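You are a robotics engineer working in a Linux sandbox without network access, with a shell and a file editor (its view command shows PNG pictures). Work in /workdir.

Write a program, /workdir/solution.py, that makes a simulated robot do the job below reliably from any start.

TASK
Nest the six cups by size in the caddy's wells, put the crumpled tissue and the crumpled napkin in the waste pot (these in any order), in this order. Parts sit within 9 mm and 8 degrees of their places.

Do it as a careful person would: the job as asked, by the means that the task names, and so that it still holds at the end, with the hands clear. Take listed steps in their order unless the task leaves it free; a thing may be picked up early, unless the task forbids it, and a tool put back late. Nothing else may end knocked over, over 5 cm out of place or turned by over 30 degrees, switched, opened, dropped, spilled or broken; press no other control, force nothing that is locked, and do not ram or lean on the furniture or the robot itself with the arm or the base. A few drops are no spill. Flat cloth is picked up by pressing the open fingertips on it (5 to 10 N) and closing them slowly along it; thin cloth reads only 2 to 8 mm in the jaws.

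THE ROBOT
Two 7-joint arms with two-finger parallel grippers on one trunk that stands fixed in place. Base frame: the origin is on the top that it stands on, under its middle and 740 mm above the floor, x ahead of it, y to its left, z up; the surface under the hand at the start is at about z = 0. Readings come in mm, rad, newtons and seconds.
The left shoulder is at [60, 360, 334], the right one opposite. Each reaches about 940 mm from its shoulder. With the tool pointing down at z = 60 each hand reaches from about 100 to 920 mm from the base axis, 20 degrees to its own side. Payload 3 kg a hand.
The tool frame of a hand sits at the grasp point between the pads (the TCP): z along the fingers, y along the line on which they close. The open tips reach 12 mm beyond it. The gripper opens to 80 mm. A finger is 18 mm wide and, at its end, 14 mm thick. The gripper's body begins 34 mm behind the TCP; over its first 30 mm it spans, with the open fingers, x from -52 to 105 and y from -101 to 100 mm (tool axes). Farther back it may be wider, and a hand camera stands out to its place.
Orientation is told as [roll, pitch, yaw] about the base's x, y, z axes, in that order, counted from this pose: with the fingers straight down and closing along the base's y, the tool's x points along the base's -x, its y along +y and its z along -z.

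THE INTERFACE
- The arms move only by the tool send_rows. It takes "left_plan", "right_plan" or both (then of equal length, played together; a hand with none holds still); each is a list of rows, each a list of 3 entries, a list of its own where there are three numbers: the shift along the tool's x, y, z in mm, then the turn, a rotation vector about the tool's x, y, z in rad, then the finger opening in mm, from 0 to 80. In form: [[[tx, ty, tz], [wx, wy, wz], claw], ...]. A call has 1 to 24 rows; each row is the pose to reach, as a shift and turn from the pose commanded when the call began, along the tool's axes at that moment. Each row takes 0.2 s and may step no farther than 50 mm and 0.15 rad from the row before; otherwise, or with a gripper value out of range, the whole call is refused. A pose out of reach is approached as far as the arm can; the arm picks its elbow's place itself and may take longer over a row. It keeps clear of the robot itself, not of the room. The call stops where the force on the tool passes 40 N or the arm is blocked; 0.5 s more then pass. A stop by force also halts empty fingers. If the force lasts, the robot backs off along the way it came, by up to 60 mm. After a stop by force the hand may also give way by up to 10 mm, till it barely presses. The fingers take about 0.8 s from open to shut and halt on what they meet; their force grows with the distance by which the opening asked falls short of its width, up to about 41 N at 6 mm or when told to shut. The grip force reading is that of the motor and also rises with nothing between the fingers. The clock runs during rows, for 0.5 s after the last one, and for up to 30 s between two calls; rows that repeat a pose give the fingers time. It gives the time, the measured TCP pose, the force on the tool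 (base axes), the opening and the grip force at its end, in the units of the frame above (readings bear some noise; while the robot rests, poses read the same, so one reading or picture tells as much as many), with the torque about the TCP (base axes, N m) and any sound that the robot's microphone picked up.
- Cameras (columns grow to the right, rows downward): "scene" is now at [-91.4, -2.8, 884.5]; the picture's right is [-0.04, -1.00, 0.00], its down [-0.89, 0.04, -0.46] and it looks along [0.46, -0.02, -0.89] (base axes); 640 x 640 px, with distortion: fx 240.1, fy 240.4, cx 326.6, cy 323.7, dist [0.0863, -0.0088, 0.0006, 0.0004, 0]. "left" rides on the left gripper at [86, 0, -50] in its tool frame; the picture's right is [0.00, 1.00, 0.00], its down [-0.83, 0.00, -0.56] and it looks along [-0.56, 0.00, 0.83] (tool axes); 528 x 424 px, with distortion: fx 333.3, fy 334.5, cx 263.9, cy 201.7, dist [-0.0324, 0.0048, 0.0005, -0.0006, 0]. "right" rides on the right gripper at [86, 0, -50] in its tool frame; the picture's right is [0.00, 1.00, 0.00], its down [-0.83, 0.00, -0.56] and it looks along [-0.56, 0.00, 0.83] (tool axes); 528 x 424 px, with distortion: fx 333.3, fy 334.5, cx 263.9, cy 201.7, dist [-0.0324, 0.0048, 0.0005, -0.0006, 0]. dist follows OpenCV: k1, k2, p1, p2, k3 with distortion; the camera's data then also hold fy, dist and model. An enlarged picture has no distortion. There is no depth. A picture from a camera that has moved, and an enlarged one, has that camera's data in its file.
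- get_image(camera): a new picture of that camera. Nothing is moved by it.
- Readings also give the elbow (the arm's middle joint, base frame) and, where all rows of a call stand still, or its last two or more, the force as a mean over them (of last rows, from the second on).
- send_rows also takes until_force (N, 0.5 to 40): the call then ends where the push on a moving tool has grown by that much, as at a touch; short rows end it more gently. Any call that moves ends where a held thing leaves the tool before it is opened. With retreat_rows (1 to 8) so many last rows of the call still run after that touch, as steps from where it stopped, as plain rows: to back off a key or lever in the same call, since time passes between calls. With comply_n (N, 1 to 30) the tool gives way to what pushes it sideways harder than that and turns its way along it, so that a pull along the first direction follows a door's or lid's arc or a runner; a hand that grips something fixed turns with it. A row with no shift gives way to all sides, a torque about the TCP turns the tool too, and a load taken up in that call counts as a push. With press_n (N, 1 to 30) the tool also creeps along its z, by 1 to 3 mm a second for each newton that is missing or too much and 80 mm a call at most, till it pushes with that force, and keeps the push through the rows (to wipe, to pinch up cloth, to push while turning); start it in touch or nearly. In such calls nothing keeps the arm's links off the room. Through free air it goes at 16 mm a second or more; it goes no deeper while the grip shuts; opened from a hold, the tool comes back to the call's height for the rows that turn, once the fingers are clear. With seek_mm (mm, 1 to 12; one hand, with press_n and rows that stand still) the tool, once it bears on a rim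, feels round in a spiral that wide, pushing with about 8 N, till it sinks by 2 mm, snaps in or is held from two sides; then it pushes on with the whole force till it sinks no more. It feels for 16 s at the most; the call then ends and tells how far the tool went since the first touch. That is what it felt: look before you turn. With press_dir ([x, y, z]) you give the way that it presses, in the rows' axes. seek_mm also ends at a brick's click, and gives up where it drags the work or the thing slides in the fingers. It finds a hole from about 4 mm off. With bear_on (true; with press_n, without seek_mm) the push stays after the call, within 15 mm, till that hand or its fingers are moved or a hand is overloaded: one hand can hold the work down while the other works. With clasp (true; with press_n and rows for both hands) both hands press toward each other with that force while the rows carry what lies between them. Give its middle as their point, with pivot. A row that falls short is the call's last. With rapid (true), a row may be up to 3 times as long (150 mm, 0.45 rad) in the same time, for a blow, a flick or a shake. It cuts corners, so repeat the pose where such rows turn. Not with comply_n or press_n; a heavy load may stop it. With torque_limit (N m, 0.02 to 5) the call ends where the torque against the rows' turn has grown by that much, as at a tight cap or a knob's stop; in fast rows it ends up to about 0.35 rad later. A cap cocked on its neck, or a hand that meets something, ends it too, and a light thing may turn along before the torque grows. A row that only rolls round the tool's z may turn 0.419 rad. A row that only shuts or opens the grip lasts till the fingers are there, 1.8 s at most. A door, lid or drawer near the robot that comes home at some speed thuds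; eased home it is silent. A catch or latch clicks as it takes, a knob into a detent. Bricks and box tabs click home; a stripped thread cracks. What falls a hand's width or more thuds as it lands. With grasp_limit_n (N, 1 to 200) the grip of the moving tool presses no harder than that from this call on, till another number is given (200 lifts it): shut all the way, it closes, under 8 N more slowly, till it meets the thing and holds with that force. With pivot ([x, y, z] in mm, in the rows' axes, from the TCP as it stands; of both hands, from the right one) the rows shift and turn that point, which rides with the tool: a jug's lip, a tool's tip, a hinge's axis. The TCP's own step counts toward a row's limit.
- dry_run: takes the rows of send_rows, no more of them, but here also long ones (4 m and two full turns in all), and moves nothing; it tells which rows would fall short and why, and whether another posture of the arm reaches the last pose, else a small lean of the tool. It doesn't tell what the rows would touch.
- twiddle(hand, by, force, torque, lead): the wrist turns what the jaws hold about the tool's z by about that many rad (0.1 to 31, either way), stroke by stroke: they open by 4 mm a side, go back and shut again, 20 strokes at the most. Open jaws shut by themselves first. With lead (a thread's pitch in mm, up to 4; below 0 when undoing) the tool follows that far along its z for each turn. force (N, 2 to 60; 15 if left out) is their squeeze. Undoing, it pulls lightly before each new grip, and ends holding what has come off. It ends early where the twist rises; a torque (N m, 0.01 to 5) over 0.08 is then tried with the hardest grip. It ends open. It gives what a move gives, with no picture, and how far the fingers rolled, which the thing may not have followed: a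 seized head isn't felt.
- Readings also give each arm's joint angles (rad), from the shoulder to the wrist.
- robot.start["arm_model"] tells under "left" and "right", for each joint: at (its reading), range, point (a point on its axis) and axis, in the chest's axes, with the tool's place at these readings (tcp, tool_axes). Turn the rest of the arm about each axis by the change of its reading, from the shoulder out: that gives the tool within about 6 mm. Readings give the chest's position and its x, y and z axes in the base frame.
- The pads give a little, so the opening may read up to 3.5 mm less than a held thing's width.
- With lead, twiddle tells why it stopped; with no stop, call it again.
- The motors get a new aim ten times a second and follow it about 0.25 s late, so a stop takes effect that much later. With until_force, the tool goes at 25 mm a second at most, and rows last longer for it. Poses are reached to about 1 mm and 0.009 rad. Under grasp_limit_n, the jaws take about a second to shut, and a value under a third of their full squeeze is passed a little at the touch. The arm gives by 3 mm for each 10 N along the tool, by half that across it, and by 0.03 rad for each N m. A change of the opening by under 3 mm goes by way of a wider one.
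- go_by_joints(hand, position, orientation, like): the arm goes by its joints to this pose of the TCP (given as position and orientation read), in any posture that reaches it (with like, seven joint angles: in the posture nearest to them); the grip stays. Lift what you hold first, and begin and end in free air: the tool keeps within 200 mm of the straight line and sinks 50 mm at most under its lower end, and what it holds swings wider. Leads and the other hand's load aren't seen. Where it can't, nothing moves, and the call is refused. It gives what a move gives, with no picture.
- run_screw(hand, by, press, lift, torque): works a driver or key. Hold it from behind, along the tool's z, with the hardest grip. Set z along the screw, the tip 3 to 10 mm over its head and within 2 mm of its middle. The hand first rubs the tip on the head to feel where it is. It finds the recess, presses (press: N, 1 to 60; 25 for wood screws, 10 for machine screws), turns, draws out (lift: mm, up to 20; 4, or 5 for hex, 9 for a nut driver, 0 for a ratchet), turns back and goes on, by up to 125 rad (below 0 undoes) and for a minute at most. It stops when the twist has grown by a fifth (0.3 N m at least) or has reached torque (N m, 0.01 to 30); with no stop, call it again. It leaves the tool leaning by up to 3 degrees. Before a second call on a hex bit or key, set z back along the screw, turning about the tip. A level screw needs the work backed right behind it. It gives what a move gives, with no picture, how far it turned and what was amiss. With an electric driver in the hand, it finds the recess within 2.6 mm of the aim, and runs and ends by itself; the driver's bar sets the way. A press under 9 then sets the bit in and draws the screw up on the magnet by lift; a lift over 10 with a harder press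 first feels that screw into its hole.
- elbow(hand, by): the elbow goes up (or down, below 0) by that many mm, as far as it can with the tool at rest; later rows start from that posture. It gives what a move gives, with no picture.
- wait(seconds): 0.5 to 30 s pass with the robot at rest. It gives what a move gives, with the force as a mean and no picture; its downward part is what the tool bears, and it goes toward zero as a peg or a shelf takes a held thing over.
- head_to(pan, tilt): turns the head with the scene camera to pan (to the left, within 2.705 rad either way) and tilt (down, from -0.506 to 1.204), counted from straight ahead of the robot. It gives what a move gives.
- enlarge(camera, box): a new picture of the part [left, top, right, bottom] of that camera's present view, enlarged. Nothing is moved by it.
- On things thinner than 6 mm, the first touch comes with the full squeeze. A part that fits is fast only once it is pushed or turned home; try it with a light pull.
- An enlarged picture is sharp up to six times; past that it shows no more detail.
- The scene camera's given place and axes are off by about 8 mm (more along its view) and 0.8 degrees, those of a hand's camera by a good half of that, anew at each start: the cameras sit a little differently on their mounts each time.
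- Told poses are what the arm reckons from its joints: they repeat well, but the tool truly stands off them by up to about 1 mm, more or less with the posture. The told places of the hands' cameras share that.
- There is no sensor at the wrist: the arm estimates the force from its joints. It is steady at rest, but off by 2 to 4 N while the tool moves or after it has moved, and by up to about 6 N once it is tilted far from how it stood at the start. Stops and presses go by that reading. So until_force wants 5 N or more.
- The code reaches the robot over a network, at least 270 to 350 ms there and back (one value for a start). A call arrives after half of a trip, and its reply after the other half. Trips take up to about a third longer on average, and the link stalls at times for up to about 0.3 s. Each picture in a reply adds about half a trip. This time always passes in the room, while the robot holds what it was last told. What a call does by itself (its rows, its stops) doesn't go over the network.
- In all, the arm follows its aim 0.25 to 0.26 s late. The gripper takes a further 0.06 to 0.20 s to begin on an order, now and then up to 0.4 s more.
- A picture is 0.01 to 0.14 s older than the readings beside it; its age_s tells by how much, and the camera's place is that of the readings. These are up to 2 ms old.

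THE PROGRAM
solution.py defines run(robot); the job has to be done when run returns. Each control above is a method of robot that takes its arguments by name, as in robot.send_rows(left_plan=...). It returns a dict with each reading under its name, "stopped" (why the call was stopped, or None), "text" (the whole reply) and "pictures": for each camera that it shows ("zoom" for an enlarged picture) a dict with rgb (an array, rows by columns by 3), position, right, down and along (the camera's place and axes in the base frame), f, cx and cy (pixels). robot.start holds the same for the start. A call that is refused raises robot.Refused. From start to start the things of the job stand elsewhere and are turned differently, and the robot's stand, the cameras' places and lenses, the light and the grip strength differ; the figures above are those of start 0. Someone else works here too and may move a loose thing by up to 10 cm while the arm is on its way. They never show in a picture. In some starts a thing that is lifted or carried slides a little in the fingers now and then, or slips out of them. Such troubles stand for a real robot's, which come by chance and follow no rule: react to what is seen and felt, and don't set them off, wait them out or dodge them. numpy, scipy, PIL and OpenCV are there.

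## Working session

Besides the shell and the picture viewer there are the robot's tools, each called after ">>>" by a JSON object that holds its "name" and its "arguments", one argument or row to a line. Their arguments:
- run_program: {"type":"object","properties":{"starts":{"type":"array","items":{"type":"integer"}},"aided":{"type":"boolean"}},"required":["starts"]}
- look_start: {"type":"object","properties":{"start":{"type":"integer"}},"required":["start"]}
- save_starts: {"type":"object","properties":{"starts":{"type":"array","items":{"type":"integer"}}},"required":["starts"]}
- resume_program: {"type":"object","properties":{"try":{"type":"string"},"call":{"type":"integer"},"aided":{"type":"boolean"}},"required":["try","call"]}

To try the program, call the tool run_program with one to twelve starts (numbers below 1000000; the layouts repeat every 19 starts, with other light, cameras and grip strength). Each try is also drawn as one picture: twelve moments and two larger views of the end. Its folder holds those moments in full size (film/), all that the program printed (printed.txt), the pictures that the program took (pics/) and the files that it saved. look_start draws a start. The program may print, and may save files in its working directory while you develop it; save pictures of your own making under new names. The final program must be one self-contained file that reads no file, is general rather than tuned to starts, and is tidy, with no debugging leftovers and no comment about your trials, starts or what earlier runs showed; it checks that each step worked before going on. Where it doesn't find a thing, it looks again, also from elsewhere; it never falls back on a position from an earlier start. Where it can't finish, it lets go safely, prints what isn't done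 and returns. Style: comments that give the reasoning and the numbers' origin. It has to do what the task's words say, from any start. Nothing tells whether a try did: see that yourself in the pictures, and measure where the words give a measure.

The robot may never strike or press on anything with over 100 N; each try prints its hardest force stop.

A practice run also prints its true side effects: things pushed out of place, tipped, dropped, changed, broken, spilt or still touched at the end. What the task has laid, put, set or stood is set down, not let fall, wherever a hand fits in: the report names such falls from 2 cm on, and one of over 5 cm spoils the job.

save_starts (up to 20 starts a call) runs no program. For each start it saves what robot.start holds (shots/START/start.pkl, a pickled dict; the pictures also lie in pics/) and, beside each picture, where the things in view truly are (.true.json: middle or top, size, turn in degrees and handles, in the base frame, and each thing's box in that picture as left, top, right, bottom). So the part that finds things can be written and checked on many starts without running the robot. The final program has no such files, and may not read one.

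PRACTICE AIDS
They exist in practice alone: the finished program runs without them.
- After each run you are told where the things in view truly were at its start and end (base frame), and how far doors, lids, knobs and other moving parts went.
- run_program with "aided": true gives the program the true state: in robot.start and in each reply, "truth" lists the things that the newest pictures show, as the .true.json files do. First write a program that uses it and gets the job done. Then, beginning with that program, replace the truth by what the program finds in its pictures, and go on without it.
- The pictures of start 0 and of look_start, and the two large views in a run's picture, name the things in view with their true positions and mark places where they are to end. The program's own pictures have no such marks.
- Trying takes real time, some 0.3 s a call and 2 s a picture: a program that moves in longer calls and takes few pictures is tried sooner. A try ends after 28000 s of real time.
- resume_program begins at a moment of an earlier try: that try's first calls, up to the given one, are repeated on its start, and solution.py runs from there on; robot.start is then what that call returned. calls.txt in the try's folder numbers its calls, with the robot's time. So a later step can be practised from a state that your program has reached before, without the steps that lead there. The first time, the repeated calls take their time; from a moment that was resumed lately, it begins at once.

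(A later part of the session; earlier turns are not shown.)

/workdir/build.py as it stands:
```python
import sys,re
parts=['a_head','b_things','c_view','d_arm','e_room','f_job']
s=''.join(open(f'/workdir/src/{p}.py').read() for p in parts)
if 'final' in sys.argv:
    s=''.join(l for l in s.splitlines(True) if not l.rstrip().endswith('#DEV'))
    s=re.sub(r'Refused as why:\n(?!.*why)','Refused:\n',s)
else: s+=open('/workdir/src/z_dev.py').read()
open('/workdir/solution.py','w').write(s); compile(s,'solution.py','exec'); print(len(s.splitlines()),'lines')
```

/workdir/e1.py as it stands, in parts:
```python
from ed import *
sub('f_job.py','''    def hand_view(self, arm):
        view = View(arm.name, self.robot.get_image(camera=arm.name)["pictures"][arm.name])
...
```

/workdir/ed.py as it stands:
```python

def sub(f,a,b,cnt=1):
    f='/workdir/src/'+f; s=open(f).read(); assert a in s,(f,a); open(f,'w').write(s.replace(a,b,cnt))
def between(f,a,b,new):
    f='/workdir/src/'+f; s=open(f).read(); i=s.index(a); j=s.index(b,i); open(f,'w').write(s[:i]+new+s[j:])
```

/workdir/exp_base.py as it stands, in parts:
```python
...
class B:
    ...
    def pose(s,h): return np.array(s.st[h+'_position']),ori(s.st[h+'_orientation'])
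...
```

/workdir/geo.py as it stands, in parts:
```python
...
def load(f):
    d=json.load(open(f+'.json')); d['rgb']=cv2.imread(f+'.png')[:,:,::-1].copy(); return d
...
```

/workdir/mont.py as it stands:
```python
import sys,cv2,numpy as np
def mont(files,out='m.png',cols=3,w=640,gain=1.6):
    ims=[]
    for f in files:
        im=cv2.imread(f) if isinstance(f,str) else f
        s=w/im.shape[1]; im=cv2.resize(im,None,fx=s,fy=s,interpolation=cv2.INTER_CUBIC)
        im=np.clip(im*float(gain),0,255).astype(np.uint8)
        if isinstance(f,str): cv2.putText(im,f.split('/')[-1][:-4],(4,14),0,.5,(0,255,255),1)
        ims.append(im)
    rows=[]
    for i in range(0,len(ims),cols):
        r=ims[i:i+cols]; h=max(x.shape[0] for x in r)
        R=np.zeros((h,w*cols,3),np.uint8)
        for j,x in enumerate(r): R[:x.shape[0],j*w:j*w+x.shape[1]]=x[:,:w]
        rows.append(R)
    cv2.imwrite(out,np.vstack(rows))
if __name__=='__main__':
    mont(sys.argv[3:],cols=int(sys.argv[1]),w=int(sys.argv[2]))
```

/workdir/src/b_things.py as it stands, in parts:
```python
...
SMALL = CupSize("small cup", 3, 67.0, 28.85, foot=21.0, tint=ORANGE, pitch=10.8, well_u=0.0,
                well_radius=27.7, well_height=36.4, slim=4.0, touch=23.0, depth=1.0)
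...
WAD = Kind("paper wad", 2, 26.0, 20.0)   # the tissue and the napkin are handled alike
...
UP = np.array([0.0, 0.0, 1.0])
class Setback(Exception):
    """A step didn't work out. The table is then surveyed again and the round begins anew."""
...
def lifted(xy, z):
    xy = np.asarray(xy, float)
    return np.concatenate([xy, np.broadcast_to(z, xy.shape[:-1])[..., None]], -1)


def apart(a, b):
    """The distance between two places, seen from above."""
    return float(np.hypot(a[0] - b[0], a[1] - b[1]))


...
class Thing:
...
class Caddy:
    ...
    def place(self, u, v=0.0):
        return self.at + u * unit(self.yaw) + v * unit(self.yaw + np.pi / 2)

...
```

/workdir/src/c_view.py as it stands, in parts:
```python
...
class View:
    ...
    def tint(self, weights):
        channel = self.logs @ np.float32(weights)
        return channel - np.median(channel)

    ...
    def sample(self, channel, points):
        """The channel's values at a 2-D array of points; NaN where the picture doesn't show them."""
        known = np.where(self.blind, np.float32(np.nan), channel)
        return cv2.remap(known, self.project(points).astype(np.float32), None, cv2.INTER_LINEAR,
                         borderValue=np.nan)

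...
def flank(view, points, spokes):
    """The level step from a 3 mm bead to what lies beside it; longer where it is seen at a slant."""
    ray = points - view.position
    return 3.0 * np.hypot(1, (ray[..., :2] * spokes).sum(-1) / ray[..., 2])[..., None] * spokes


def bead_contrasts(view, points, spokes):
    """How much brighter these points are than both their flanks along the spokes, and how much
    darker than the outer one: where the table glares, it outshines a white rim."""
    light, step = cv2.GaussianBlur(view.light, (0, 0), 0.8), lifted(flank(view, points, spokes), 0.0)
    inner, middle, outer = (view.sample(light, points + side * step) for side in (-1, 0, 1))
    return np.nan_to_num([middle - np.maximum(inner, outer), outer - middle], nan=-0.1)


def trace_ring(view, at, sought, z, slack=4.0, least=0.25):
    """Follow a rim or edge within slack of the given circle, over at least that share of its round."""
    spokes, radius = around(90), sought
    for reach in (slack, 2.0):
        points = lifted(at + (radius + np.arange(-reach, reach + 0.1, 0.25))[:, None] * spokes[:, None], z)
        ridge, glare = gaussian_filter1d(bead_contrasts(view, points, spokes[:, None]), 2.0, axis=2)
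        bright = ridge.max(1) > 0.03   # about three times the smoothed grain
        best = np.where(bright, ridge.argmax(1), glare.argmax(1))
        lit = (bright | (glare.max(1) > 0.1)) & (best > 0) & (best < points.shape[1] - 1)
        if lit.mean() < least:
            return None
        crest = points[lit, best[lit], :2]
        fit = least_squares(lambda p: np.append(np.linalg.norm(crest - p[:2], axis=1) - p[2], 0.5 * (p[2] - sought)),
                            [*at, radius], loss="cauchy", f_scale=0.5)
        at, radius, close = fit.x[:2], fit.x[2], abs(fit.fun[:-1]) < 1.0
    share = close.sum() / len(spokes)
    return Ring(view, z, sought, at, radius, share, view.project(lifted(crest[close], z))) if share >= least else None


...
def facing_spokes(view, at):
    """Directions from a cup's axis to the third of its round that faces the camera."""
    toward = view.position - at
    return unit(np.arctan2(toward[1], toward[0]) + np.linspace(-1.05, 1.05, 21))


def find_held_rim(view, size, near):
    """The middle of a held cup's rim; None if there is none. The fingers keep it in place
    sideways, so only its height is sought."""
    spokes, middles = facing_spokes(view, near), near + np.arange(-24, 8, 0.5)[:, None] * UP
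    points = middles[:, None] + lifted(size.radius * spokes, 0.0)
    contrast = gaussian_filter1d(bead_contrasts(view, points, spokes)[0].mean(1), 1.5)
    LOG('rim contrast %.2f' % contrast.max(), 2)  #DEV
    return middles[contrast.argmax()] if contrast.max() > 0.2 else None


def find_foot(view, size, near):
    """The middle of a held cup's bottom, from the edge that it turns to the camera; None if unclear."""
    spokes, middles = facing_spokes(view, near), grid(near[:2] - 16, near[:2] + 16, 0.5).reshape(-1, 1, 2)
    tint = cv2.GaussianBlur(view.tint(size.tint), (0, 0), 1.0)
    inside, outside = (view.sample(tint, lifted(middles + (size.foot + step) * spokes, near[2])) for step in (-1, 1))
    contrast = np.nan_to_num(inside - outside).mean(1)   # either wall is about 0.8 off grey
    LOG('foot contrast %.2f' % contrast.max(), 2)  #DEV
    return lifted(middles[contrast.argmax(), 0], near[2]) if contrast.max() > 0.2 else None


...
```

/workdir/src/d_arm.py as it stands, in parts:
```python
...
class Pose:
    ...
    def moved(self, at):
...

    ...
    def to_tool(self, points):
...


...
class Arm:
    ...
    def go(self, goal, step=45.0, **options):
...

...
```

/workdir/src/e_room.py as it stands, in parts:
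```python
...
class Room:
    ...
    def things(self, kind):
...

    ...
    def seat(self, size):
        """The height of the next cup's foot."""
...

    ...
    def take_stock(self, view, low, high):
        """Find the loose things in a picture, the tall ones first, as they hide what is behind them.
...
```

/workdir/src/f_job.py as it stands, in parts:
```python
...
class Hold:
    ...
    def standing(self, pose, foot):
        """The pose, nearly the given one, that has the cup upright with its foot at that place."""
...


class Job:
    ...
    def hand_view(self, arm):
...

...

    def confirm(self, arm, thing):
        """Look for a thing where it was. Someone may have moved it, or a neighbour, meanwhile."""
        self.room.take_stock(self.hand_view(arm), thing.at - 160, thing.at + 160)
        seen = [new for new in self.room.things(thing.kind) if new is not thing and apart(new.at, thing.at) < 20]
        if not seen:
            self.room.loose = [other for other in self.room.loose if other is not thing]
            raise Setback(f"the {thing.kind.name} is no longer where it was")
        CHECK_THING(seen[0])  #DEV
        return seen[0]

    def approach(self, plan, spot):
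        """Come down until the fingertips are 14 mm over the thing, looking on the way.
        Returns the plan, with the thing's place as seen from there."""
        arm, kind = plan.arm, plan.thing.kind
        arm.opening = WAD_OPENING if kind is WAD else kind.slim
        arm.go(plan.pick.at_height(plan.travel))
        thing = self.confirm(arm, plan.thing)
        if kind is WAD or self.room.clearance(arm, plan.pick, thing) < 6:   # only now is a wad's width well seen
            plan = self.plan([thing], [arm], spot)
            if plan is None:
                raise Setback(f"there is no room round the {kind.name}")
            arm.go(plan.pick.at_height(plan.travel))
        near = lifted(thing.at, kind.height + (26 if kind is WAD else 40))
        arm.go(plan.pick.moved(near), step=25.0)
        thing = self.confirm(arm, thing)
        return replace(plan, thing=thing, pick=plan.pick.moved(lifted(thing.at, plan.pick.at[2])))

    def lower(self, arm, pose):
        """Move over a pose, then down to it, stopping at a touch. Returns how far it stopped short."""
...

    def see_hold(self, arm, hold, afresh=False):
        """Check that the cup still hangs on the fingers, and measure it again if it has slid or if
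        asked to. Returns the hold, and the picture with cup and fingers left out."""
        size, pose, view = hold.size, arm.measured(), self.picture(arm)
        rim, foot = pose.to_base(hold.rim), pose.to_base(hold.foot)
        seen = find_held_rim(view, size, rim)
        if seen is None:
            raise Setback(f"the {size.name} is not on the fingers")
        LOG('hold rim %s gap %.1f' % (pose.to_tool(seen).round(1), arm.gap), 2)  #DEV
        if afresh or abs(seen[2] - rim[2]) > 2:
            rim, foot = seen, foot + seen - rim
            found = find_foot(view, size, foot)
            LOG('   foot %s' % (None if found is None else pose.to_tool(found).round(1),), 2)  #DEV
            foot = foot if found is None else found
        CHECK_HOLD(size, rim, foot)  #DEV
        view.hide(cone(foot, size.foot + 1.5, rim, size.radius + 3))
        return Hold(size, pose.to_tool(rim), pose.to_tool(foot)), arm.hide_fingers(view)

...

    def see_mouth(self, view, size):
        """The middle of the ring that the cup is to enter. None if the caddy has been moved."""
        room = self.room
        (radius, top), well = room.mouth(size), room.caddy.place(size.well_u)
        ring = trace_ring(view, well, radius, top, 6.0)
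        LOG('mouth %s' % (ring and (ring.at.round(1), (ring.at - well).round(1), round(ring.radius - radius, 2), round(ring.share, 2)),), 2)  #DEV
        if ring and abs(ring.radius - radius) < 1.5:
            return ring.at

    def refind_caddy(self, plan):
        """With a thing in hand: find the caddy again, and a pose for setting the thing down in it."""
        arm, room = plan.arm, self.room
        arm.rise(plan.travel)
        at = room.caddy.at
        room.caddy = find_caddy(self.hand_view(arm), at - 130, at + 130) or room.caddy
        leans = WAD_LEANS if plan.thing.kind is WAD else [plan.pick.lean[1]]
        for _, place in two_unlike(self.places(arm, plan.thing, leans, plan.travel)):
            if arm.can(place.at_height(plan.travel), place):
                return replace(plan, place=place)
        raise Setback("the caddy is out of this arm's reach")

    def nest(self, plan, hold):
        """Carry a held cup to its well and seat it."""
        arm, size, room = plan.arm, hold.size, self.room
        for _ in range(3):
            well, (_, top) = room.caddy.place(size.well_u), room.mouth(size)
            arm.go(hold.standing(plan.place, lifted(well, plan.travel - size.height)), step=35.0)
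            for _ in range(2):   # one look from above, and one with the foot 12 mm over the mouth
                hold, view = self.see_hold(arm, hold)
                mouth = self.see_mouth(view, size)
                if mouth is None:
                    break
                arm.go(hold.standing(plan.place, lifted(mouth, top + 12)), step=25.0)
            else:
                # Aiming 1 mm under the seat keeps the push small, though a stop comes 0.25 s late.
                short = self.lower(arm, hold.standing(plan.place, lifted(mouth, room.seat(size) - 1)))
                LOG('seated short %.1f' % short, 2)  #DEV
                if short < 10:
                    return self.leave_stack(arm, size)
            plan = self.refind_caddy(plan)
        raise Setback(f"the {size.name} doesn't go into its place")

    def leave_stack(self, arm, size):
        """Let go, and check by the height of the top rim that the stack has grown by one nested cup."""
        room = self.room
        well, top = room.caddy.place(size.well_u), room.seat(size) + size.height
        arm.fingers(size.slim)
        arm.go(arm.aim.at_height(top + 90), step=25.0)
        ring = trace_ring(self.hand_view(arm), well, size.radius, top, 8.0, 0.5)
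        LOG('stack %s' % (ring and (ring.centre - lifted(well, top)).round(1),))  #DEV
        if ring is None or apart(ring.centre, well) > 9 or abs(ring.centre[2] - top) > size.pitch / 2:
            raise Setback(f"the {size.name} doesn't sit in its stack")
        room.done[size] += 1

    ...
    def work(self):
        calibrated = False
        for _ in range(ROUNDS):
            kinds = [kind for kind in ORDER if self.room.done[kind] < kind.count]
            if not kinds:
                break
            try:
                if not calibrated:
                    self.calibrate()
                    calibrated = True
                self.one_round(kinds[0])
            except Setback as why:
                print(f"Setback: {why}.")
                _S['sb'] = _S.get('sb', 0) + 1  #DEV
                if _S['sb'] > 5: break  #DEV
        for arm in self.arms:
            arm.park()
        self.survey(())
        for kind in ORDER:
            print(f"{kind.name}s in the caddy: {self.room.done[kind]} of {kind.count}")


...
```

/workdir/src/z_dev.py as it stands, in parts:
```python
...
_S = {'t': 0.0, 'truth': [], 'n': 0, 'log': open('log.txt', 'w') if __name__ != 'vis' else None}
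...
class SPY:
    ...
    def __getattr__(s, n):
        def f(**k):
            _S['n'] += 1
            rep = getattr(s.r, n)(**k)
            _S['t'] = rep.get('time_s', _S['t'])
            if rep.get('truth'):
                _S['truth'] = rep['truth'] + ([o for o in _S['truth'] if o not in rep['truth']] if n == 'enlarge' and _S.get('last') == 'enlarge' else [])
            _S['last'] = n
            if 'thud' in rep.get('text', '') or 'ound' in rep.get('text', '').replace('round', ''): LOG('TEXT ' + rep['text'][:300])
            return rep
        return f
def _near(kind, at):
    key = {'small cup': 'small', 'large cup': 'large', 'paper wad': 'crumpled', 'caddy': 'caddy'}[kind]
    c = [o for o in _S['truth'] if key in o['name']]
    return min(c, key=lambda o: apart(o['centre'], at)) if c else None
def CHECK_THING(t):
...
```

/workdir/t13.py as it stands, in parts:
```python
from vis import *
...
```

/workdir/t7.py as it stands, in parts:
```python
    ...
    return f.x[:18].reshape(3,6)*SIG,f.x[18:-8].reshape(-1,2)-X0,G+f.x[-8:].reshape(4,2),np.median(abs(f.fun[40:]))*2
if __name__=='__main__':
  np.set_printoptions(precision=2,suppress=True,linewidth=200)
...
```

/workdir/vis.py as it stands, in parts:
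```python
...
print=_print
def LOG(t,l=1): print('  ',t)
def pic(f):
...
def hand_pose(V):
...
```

```bash
cd /workdir; cat > e2.py <<'EOF'
from ed import *
between('c_view.py','def bead_contrasts','def trace_ring','''def bead_contrasts(view, points, spokes):
    """How much brighter these points are than both their flanks along the spokes, and how steeply the
    light rises at the bead's outer edge: where the table glares, it outshines a white rim."""
    light, step = cv2.GaussianBlur(view.light, (0, 0), 0.8), lifted(flank(view, points, spokes), 0.0)
    inner, middle, on, off, outer = (view.sample(light, points + side * step) for side in (-1, 0, 0.2, 0.8, 1))
    return np.nan_to_num([middle - np.maximum(inner, outer), off - on], nan=-0.1)


''')
sub('c_view.py','(glare.max(1) > 0.1)','(glare.max(1) > 0.06)')
between('c_view.py','def find_held_rim','def find_foot','''def find_held_rim(view, size, near):
    """The middle of a held cup's rim, from the edge between its wall's colour and the white bead;
    None if there is none. The fingers keep it in place sideways, so only its height is sought."""
    spokes, middles = facing_spokes(view, near), near + np.arange(-24, 8, 0.5)[:, None] * UP
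    points = middles[:, None] + lifted(size.radius * spokes, 0.0)
    white, step = cv2.GaussianBlur(view.light - view.tint(size.tint), (0, 0), 1.5), lifted(flank(view, points, spokes), 0.0)
    bead, wall = (view.sample(white, points + side * step) for side in (0.25, 0.75))
    contrast = np.nan_to_num(bead - wall).mean(1)
    LOG('rim contrast %.2f' % contrast.max(), 2)  #DEV
    return middles[contrast.argmax()] if contrast.max() > 0.3 else None


def wall_shows(view, size, at):
    """Whether a cup's coloured wall stands here, on the side that faces the camera."""
    wall = at + (size.foot + size.radius) / 2 * facing_spokes(view, lifted(at, 0.0))
    return np.nan_to_num(view.sample(view.tint(size.tint), lifted(wall, size.height / 2)[None])).mean() > 0.3


''')
sub('z_dev.py',"""            _S['last'] = n
""","""            _S['last'] = n
            if n in ('get_image', 'enlarge'):
                import sys; fr = sys._getframe(); tags = []
                while fr: tags.append(fr.f_code.co_name); fr = fr.f_back
                p = list(rep['pictures'].values())[0]
                _S.setdefault('pics', []).append(dict(n=_S['n'], position=p['position'], cx=p['cx'], tags=tags[1:7], truth=rep.get('truth'), rep={a: b for a, b in rep.items() if a not in ('pictures', 'truth', 'text')}))
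                _pk.dump(_S['pics'], open('pics.pkl', 'wb'))
""")
EOF
python3 e2.py; python3 t13.py; cat > t14.py <<'EOF'
from vis import *
for f in ['runs/012_start0/pics/%s.png'%n for n in ('064_right','068_right','071_right','137_right','141_right','144_right','178_right','181_right','183_right','078_right','058_right','091_left')]+['runs/012_start9/pics/%s.png'%n for n in ('078_right','082_right','084_right','090_right','092_right')]:
    V=pic(f); at,axes=hand_pose(V); r=find_held_rim(V,SMALL,at); print(f, r if r is None else (r-at).round(1))
EOF
python3 t14.py
```

```text
runs/012_start0/pics/058_right.png (array([1. , 1.8]), np.float64(29.44), np.float64(0.92)) [(array([0.9, 1.8]), np.float64(0.92))]
runs/012_start0/pics/091_left.png (array([ 0.4, -1.2]), np.float64(28.06), np.float64(0.59)) [(array([ 0.3, -1.4]), np.float64(0.61))]
runs/012_start0/pics/106_left.png (array([ 0.5, -1.3]), np.float64(28.06), np.float64(0.57)) [(array([ 0.5, -1.2]), np.float64(0.56))]
runs/012_start0/pics/132_right.png (array([0.9, 2.1]), np.float64(29.21), np.float64(0.76)) [(array([1. , 2.1]), np.float64(0.77))]
runs/012_start9/pics/061_left.png (array([0.8, 0.2]), np.float64(29.21), np.float64(0.59)) [(array([0.8, 0.2]), np.float64(0.59))]
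runs/012_start9/pics/072_right.png (array([1.6, 1. ]), np.float64(29.4), np.float64(0.84)) [(array([1.6, 1. ]), np.float64(0.86))]
runs/012_start9/pics/113_left.png (array([1.9, 0.2]), np.float64(27.69), np.float64(0.67)) [(array([-0.2,  0.7]), np.float64(0.57))]
runs/012_start9/pics/125_right.png (array([ 0.7, -0.2]), np.float64(27.24), np.float64(0.56)) []
runs/012_start9/pics/138_left.png (array([ 1.3, -1.6]), np.float64(27.96), np.float64(0.5)) []
   rim contrast 0.83
runs/012_start0/pics/064_right.png [0. 0. 1.]
   rim contrast 1.06
runs/012_start0/pics/068_right.png [0.  0.  0.5]
   rim contrast 1.16
runs/012_start0/pics/071_right.png [0.  0.  0.5]
   rim contrast 0.91
runs/012_start0/pics/137_right.png [0.  0.  1.5]
   rim contrast 0.44
runs/012_start0/pics/141_right.png [0. 0. 1.]
   rim contrast 0.67
runs/012_start0/pics/144_right.png [0. 0. 1.]
   rim contrast 0.85
runs/012_start0/pics/178_right.png [ 0.   0.  -0.5]
   rim contrast 0.48
runs/012_start0/pics/181_right.png [ 0.  0. -1.]
   rim contrast 0.71
runs/012_start0/pics/183_right.png [ 0.  0. -1.]
   rim contrast 0.19
runs/012_start0/pics/078_right.png None
   rim contrast 0.03
runs/012_start0/pics/058_right.png None
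   rim contrast 0.05
runs/012_start0/pics/091_left.png None
   rim contrast 1.01
runs/012_start9/pics/078_right.png [0. 0. 1.]
   rim contrast 1.07
runs/012_start9/pics/082_right.png [0. 0. 1.]
   rim contrast 1.04
runs/012_start9/pics/084_right.png [0.  0.  0.5]
   rim contrast 0.85
runs/012_start9/pics/090_right.png [0. 0. 1.]
   rim contrast 1.11
runs/012_start9/pics/092_right.png [0.  0.  0.5]
```

```bash
cd /workdir; cat > e3.py <<'EOF'
from ed import *
between('f_job.py','    def confirm','    def approach','''    def confirm(self, arm, thing, shaded=False):
        """Look for a thing where it was. Someone may have moved it, or a neighbour, meanwhile.
        Close under the hand a rim is so shaded that a third of it has to do, with the wall's colour."""
        view, kind, room = self.hand_view(arm), thing.kind, self.room
        if shaded and kind is not WAD:
            ring = trace_ring(view, thing.at, kind.radius, kind.height, 6.0, 0.33)
            LOG('near ring %s' % (ring and (round(ring.share, 2), round(ring.radius, 1)),), 2)  #DEV
            if ring and wall_shows(view, kind, ring.at):
                room.loose.append(Thing(kind, ring.at))
        else:
            room.take_stock(view, thing.at - 160, thing.at + 160)
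        room.loose = [other for other in room.loose if other is not thing]
        seen = [new for new in room.things(kind) if apart(new.at, thing.at) < 20]
        if not seen:
            raise Setback(f"the {kind.name} is no longer where it was")
        CHECK_THING(seen[0])  #DEV
        return seen[0]

''')
sub('f_job.py','''        arm.go(plan.pick.moved(near), step=25.0)
        thing = self.confirm(arm, thing)''','''        arm.go(plan.pick.moved(near), step=25.0)
        thing = self.confirm(arm, thing, shaded=True)''')
sub('f_job.py','''        seen = find_held_rim(view, size, rim)
        if seen is None:
            raise Setback(f"the {size.name} is not on the fingers")
        LOG('hold rim %s gap %.1f' % (pose.to_tool(seen).round(1), arm.gap), 2)  #DEV
        if afresh or abs(seen[2] - rim[2]) > 2:''','''        seen = find_held_rim(view, size, rim)
        LOG('hold rim %s gap %.1f' % (seen if seen is None else pose.to_tool(seen).round(1), arm.gap), 2)  #DEV
        if arm.gap > arm.opening - 1:   # nothing holds the fingers back
            raise Setback(f"the {size.name} is not on the fingers")
        if seen is not None and (afresh or abs(seen[2] - rim[2]) > 2):''')
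sub('f_job.py',"_S['sb'] > 5","_S['sb'] > 6")
sub('c_view.py','''    return np.nan_to_num(view.sample(view.tint(size.tint), lifted(wall, size.height / 2)[None])).mean() > 0.3''',
'''    LOG('wall %.2f' % np.nan_to_num(view.sample(view.tint(size.tint), lifted(wall, size.height / 2)[None])).mean(), 2)  #DEV
    return np.nan_to_num(view.sample(view.tint(size.tint), lifted(wall, size.height / 2)[None])).mean() > 0.3''')
between('f_job.py','    def nest','    def leave_stack','''    def nest(self, plan, hold):
        """Carry a held cup to its well and seat it."""
        arm, size, room = plan.arm, hold.size, self.room
        for _ in range(3):
            well, (_, top) = room.caddy.place(size.well_u), room.mouth(size)
            arm.go(hold.standing(plan.place, lifted(well, plan.travel - size.height)), step=35.0)
            hold, view = self.see_hold(arm, hold)
            mouth = self.see_mouth(view, size, well)
            if mouth is not None:
                arm.go(hold.standing(plan.place, lifted(mouth, top + 12)), step=25.0)
                # From here the cup hides half of the mouth, so this look only tells that it is still there.
                hold, view = self.see_hold(arm, hold)
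                again = self.see_mouth(view, size, mouth)
                if again is not None and apart(again, mouth) < 4:
                    # Aiming 1 mm under the seat keeps the push small, though a stop comes 0.25 s late.
                    short = self.lower(arm, hold.standing(plan.place, lifted(mouth, room.seat(size) - 1)))
                    LOG('seated short %.1f' % short, 2)  #DEV
                    if short < 10:
                        return self.leave_stack(arm, size)
            plan = self.refind_caddy(plan)
        raise Setback(f"the {size.name} doesn't go into its place")

''')
between('f_job.py','    def see_mouth','    def refind_caddy','''    def see_mouth(self, view, size, near):
        """The middle of the ring that the cup is to enter. None if the caddy has been moved."""
        radius, top = self.room.mouth(size)
        ring = trace_ring(view, near, radius, top, 6.0)
        LOG('mouth %s' % (ring and (ring.at.round(1), (ring.at - near).round(1), round(ring.radius - radius, 2), round(ring.share, 2)),), 2)  #DEV
        if ring and abs(ring.radius - radius) < 1.5:
            return ring.at

''')
EOF
python3 e3.py; python3 build.py
```

```text
1301 lines
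```

>>> {"name": "run_program", "arguments": {
  "starts": [0,9],
  "aided": true
}}

```text
start 0: the program ran to its end; ended at 646 s after 353 calls; force stops 0; side effects: none; picture: runs/013_start0/film.png
truly, at the start (base frame, mm): cup caddy middle [268.0, 17.0, 35.0], turned -105.0 degrees; small used cup middle [232.0, -232.0, 34.0], turned 120.0 degrees; small used cup middle [483.0, 203.0, 34.0], turned -9.0 degrees; small used cup middle [417.0, -82.0, 34.0], turned -69.0 degrees; large used cup middle [273.0, 249.0, 78.0], turned 168.0 degrees; large used cup middle [445.0, 329.0, 78.0], turned 38.0 degrees; large used cup middle [427.0, -258.0, 78.0], turned -11.0 degrees; crumpled tissue middle [282.0, -323.0, 14.0], turned 74.0 degrees; waste pot top [247.0, -61.0, 14.0], turned -105.0 degrees; crumpled napkin middle [263.0, 416.0, 12.0], turned -51.0 degrees
truly, at the end (base frame, mm): cup caddy middle [268.0, 17.0, 35.0], turned -105.0 degrees; small used cup middle [484.0, 206.0, 43.0], turned -132.0 degrees; small used cup middle [484.0, 206.0, 52.0], turned -6.0 degrees; small used cup middle [484.0, 206.0, 34.0], turned 12.0 degrees; large used cup middle [273.0, 249.0, 78.0], turned 168.0 degrees; large used cup middle [445.0, 329.0, 78.0], turned 38.0 degrees; large used cup middle [427.0, -258.0, 78.0], turned -11.0 degrees; crumpled tissue middle [282.0, -323.0, 14.0], turned 74.0 degrees; waste pot top [247.0, -61.0, 14.0], turned -105.0 degrees; crumpled napkin middle [263.0, 416.0, 12.0], turned -51.0 degrees
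Setback: the small cup doesn't sit in its stack.
Setback: the small cup doesn't go into its place.
Setback: no further small cup is to be seen.
Setback: the fingers met something over the small cup.
Setback: the small cup is no longer where it was.
Setback: the caddy is out of this arm's reach.
Setback: the small cup is no longer where it was.
small cups in the caddy: 1 of 3
large cups in the caddy: 0 of 3
paper wads in the caddy: 0 of 2

start 9: the program ran to its end; ended at 869 s after 498 calls; force stops 0; side effects: none; picture: runs/013_start9/film.png
truly, at the start (base frame, mm): cup caddy middle [227.0, -39.0, 35.0], turned -94.0 degrees; small used cup middle [246.0, -251.0, 34.0], turned 82.0 degrees; small used cup middle [599.0, 18.0, 34.0], turned -10.0 degrees; small used cup middle [395.0, -7.0, 34.0], turned -177.0 degrees; large used cup middle [331.0, 190.0, 78.0], turned 168.0 degrees; large used cup middle [516.0, 264.0, 78.0], turned 152.0 degrees; large used cup middle [417.0, -206.0, 78.0], turned -99.0 degrees; crumpled tissue middle [378.0, -348.0, 14.0], turned 72.0 degrees; waste pot top [222.0, -119.0, 14.0], turned -94.0 degrees; crumpled napkin middle [366.0, 322.0, 12.0], turned 118.0 degrees
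truly, at the end (base frame, mm): cup caddy middle [227.0, -39.0, 35.0], turned -94.0 degrees; small used cup middle [229.0, -39.0, 57.0], turned 82.0 degrees; small used cup middle [601.0, 20.0, 34.0], turned -9.0 degrees; small used cup middle [229.0, -39.0, 48.0], turned 171.0 degrees; large used cup middle [331.0, 190.0, 78.0], turned 168.0 degrees; large used cup middle [516.0, 264.0, 78.0], turned 152.0 degrees; large used cup middle [417.0, -206.0, 78.0], turned -99.0 degrees; crumpled tissue middle [378.0, -348.0, 14.0], turned 72.0 degrees; waste pot top [222.0, -119.0, 14.0], turned -94.0 degrees; crumpled napkin middle [366.0, 322.0, 12.0], turned 118.0 degrees
Setback: the small cup doesn't sit in its stack.
Setback: the small cup doesn't go into its place.
Setback: the small cup doesn't go into its place.
Setback: the small cup doesn't go into its place.
Setback: the small cup doesn't go into its place.
Setback: the small cup doesn't go into its place.
Setback: the small cup doesn't go into its place.
small cups in the caddy: 1 of 3
large cups in the caddy: 0 of 3
paper wads in the caddy: 0 of 2
```

```bash
cd /workdir; grep -v "score\|contrast\|survey\|short r\|short l" runs/013_start0/log.txt | cut -c1-170 | sed -n 1,75p; echo; grep  "seated\|stack\|true\|mouth" runs/013_start9/log.txt | cut -c1-170 | head -24
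```

```text
  72.2 #38 calibrated 33 rings misfit 0.70 [('scene', 8), ('left', 13), ('right', 12)]
  77.7 #42 plan right small cup at [416. -81.] cost 0.5 pick yaw 0.79 lean 0.00 room 35 place yaw 0.26 lean 0.00 room 44 refusals 0
  85.9 #44 seen small cup [416.2 -80.9] err [-0.8  1.1]
  89.1 #46 near ring ((0.61), (29.3))
  89.1 #46 wall 0.48
  89.1 #46 seen small cup [417.7 -80.2] err [0.7 1.8]
  94.7 #49 spread gap 22.8
  96.4 #51 hold rim [-0.1  0.5 -0.5] gap 22.8
  96.4 #51    foot [ 1.2 -0.2 66.5]
  96.4 #51    true: mid err [ 1.2  1.1 -1. ] tilt 0 (seen 1.4) foot z err 0.5
 101.9 #54 hold rim [-0.1  0.5 -0. ] gap 23.0
 101.9 #54    true: mid err [ 1.3  0.6 -0.8] tilt 1 (seen 0.3) foot z err 0.7
 101.9 #54 mouth (([267.6,  18.3]), ([0.9, 2.5]), (0.06), (1.0))
 104.9 #56 hold rim [-0.1  0.5 -0.5] gap 23.0
 104.9 #56    true: mid err [ 1.2  0.6 -0.9] tilt 1 (seen 0.1) foot z err 0.6
 104.9 #56 mouth (([269.1,  18. ]), ([ 1.6, -0.3]), (0.43), (0.51))
 109.2 #58 seated short 1.2
 112.7 #61 stack [0.3 2.2 0.5]
 125.4 #67 plan left small cup at [ 231. -232.] cost 0.6 pick yaw -3.40 lean 0.00 room 37 place yaw -3.40 lean 0.00 room 41 refusals 0
 134.3 #70 seen small cup [ 231.5 -232.5] err [-0.5 -0.5]
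 137.5 #72 near ring ((0.44), (26.4))
 137.5 #72 wall 0.36
 137.5 #72 seen small cup [ 233.8 -233.3] err [ 1.8 -1.3]
 143.3 #75 spread gap 22.8
 145.0 #77 hold rim [-0.1 -0.2 -3.6] gap 22.8
 145.0 #77    foot [-1.8 -0.4 63.4]
 145.0 #77    true: mid err [ 1.6 -0.8  1. ] tilt 1 (seen 1.8) foot z err 2.5
 150.8 #80 hold rim [-0.1 -0.2 -4.1] gap 22.8
 150.8 #80    true: mid err [  1.2  -1.6 169.5] tilt 0 (seen 0.5) foot z err 170.0
 150.8 #80 mouth (([265.2,  17.9]), ([-2.3,  2.1]), (-0.1), (0.72))
 153.5 #82 hold rim [-0.1 -0.2 -4.1] gap 22.8
 153.5 #82    true: mid err [-0.1  0.6 79.1] tilt 0 (seen 0.3) foot z err 79.6
 153.5 #82 mouth (([266.7,  17.3]), ([ 1.5, -0.6]), (-0.06), (0.54))
 159.0 #84 seated short 6.8
 162.5 #87 stack [-2.8  2.9 -7.7]
 162.5 #87 carry setback: the small cup doesn't sit in its stack
 162.5 #87 Setback: the small cup doesn't sit in its stack.
 178.7 #95 searching
 183.2 #98 searching
 187.8 #101 searching
 193.9 #104 searching
 201.8 #108 searching
 206.3 #111 searching
 210.9 #114 searching
 217.0 #117 searching
 221.3 #119 plan left small cup at [482. 205.] cost 1.5 pick yaw -0.52 lean 0.15 room 25 place yaw -2.36 lean 0.15 room 36 refusals 0
 225.8 #121 seen small cup [482.3 204.6] err [-0.7  1.6]
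 228.9 #123 near ring ((0.6), (29.0))
 228.9 #123 wall 0.43
 228.9 #123 seen small cup [482.1 204.6] err [-0.9  1.6]
 237.4 #126 spread gap 22.4
 239.0 #128 hold rim [ 0.2 -0.2 -1. ] gap 22.4
 239.0 #128    foot [-9.9 -0.8 65.3]
 239.0 #128    true: mid err [-1.9  0.9 -0.6] tilt 1 (seen 0.4) foot z err -0.1
 246.1 #131 hold rim [ 0.4 -0.2 -2. ] gap 22.4
 246.1 #131    true: mid err [ 1.000e-01 -1.400e+00  1.602e+02] tilt 0 (seen 0.3) foot z err 160.7
 246.1 #131 mouth (([264.2,  17.2]), ([-2.5,  1.4]), (0.62), (0.64))
 248.7 #133 hold rim [ 0.3 -0.2 -1.5] gap 22.6
 248.7 #133    true: mid err [ 0.8  1.8 -1.1] tilt 1 (seen 0.5) foot z err 0.4
 248.7 #133 mouth (([264.5,  16.5]), ([ 0.2, -0.8]), (1.41), (0.49))
 253.9 #135 seated short 12.1
 260.3 #140 hold rim [ 0.5 -0.2 -2.5] gap 22.3
 260.3 #140    true: mid err [-0.5  0.2 20.3] tilt 1 (seen 0.4) foot z err 21.8
 260.3 #140 mouth (([278.2,  14.7]), ([10.6, -2.8]), (-5.36), (0.91))
 264.1 #145 hold rim [ 0.5 -0.2 -2.5] gap 22.3
 264.1 #145    true: mid err [-0.5  0.1 20.3] tilt 1 (seen 0.3) foot z err 21.8
 264.1 #145 mouth (([278.3,  14.6]), ([ 9.9, -2.9]), (-5.27), (0.87))
 264.1 #147 carry setback: the small cup doesn't go into its place
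 271.3 #149 hold rim [ 0.1 -0.3  0. ] gap 22.3
 271.3 #149    true: mid err [ 0.1 -0.4 11.7] tilt 1 (seen 0.3) foot z err 13.2
 278.2 #153 Setback: the small cup doesn't go into its place.
 291.9 #160 searching
 296.5 #163 searching
 301.9 #166 searching
 308.7 #169 searching

  98.1 #52    true: mid err [ 0.7 -0.8 -1. ] tilt 1 (seen 0.4) foot z err 0.5
 103.3 #55    true: mid err [ 0.7 -1.  -0.7] tilt 2 (seen 0.2) foot z err 0.8
 103.3 #55 mouth (([226.9, -39.3]), ([-0.6, -0.2]), (0.27), (1.0))
 106.2 #57    true: mid err [ 0.9 -0.6 -0.9] tilt 2 (seen 0.2) foot z err 0.6
 106.2 #57 mouth (([228.2, -39.6]), ([ 1.3, -0.4]), (0.06), (0.51))
 110.4 #59 seated short 1.3
 113.8 #62 stack [-0.6  1.   0.2]
 148.2 #78    true: mid err [-0.8 -0.5 -3.6] tilt 1 (seen 1.4) foot z err -3.1
 153.8 #81    true: mid err [-1.2 -0.6 -4.3] tilt 2 (seen 0.1) foot z err -2.8
 153.8 #81 mouth (([226.6, -37.7]), ([-0.9,  1.4]), (-0.21), (0.81))
 156.4 #83    true: mid err [-0.5 -0.8 79.3] tilt 0 (seen 0.1) foot z err 79.8
 156.4 #83 mouth (([227.3, -37.8]), ([ 0.7, -0.1]), (-0.29), (0.52))
 161.6 #85 seated short 0.3
 164.8 #88 stack [-2.4  2.1 -7.1]
 164.8 #88 carry setback: the small cup doesn't sit in its stack
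 164.8 #88 Setback: the small cup doesn't sit in its stack.
 243.8 #129    true: mid err [ 0.8 -0.8  3.9] tilt 0 (seen 1.0) foot z err 4.4
 250.2 #132    true: mid err [ 0.2 -1.5  3.7] tilt 0 (seen 0.1) foot z err 4.2
 250.2 #132 mouth (([226.5, -32.3]), ([-1. ,  6.8]), (1.54), (0.72))
 255.7 #137    true: mid err [ -1.   -0.3 158.1] tilt 0 (seen 0.3) foot z err 158.6
 255.7 #137 mouth (([230.2, -34.1]), ([4.4, 3.3]), (1.41), (0.74))
 258.2 #139    true: mid err [-1.9 -0.2  3.5] tilt 0 (seen 0.3) foot z err 4.0
 258.2 #139 mouth (([234.3, -32.6]), ([4.1, 1.6]), (3.48), (0.43))
 262.9 #144    true: mid err [-1.3 -0.2  3.6] tilt 0 (seen 0.1) foot z err 4.1
```

```bash
cd /workdir; cat > show.py <<'EOF'
"""python3 show.py RUN COLS n n n … : pictures by the log's call numbers"""
import sys,pickle,glob,json,numpy as np,mont
def files(run):
    P=pickle.load(open(run+'/pics.pkl','rb')); F=[f for f in sorted(glob.glob(run+'/pics/*.json'),key=lambda f:int(f.split('/')[-1].split('_')[0])) if '/000_' not in f and 'true' not in f]
    out={}; j=0
    for p in P:
        while j<len(F):
            d=json.load(open(F[j])); j+=1
            if np.allclose(d['position'],p['position'],atol=.2) and abs(d['cx']-p['cx'])<.2: p['file']=F[j-1].replace('.json','.png'); out[p['n']]=p; break
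    return out
if __name__=='__main__':
    run=glob.glob('runs/'+sys.argv[1])[0]; P=files(run)
    fs=[P[max(k for k in P if k<=int(n))]['file'] for n in sys.argv[3:]]; print(fs); mont.mont(fs,cols=int(sys.argv[2]),w=528)
EOF
python3 show.py 013_start0 3 72 77 80 82 87 131 133 140 54
```

```text
['runs/013_start0/pics/091_left.png', 'runs/013_start0/pics/097_left.png', 'runs/013_start0/pics/101_left.png', 'runs/013_start0/pics/103_left.png', 'runs/013_start0/pics/109_left.png', 'runs/013_start0/pics/160_left.png', 'runs/013_start0/pics/162_left.png', 'runs/013_start0/pics/170_left.png', 'runs/013_start0/pics/068_right.png']
```

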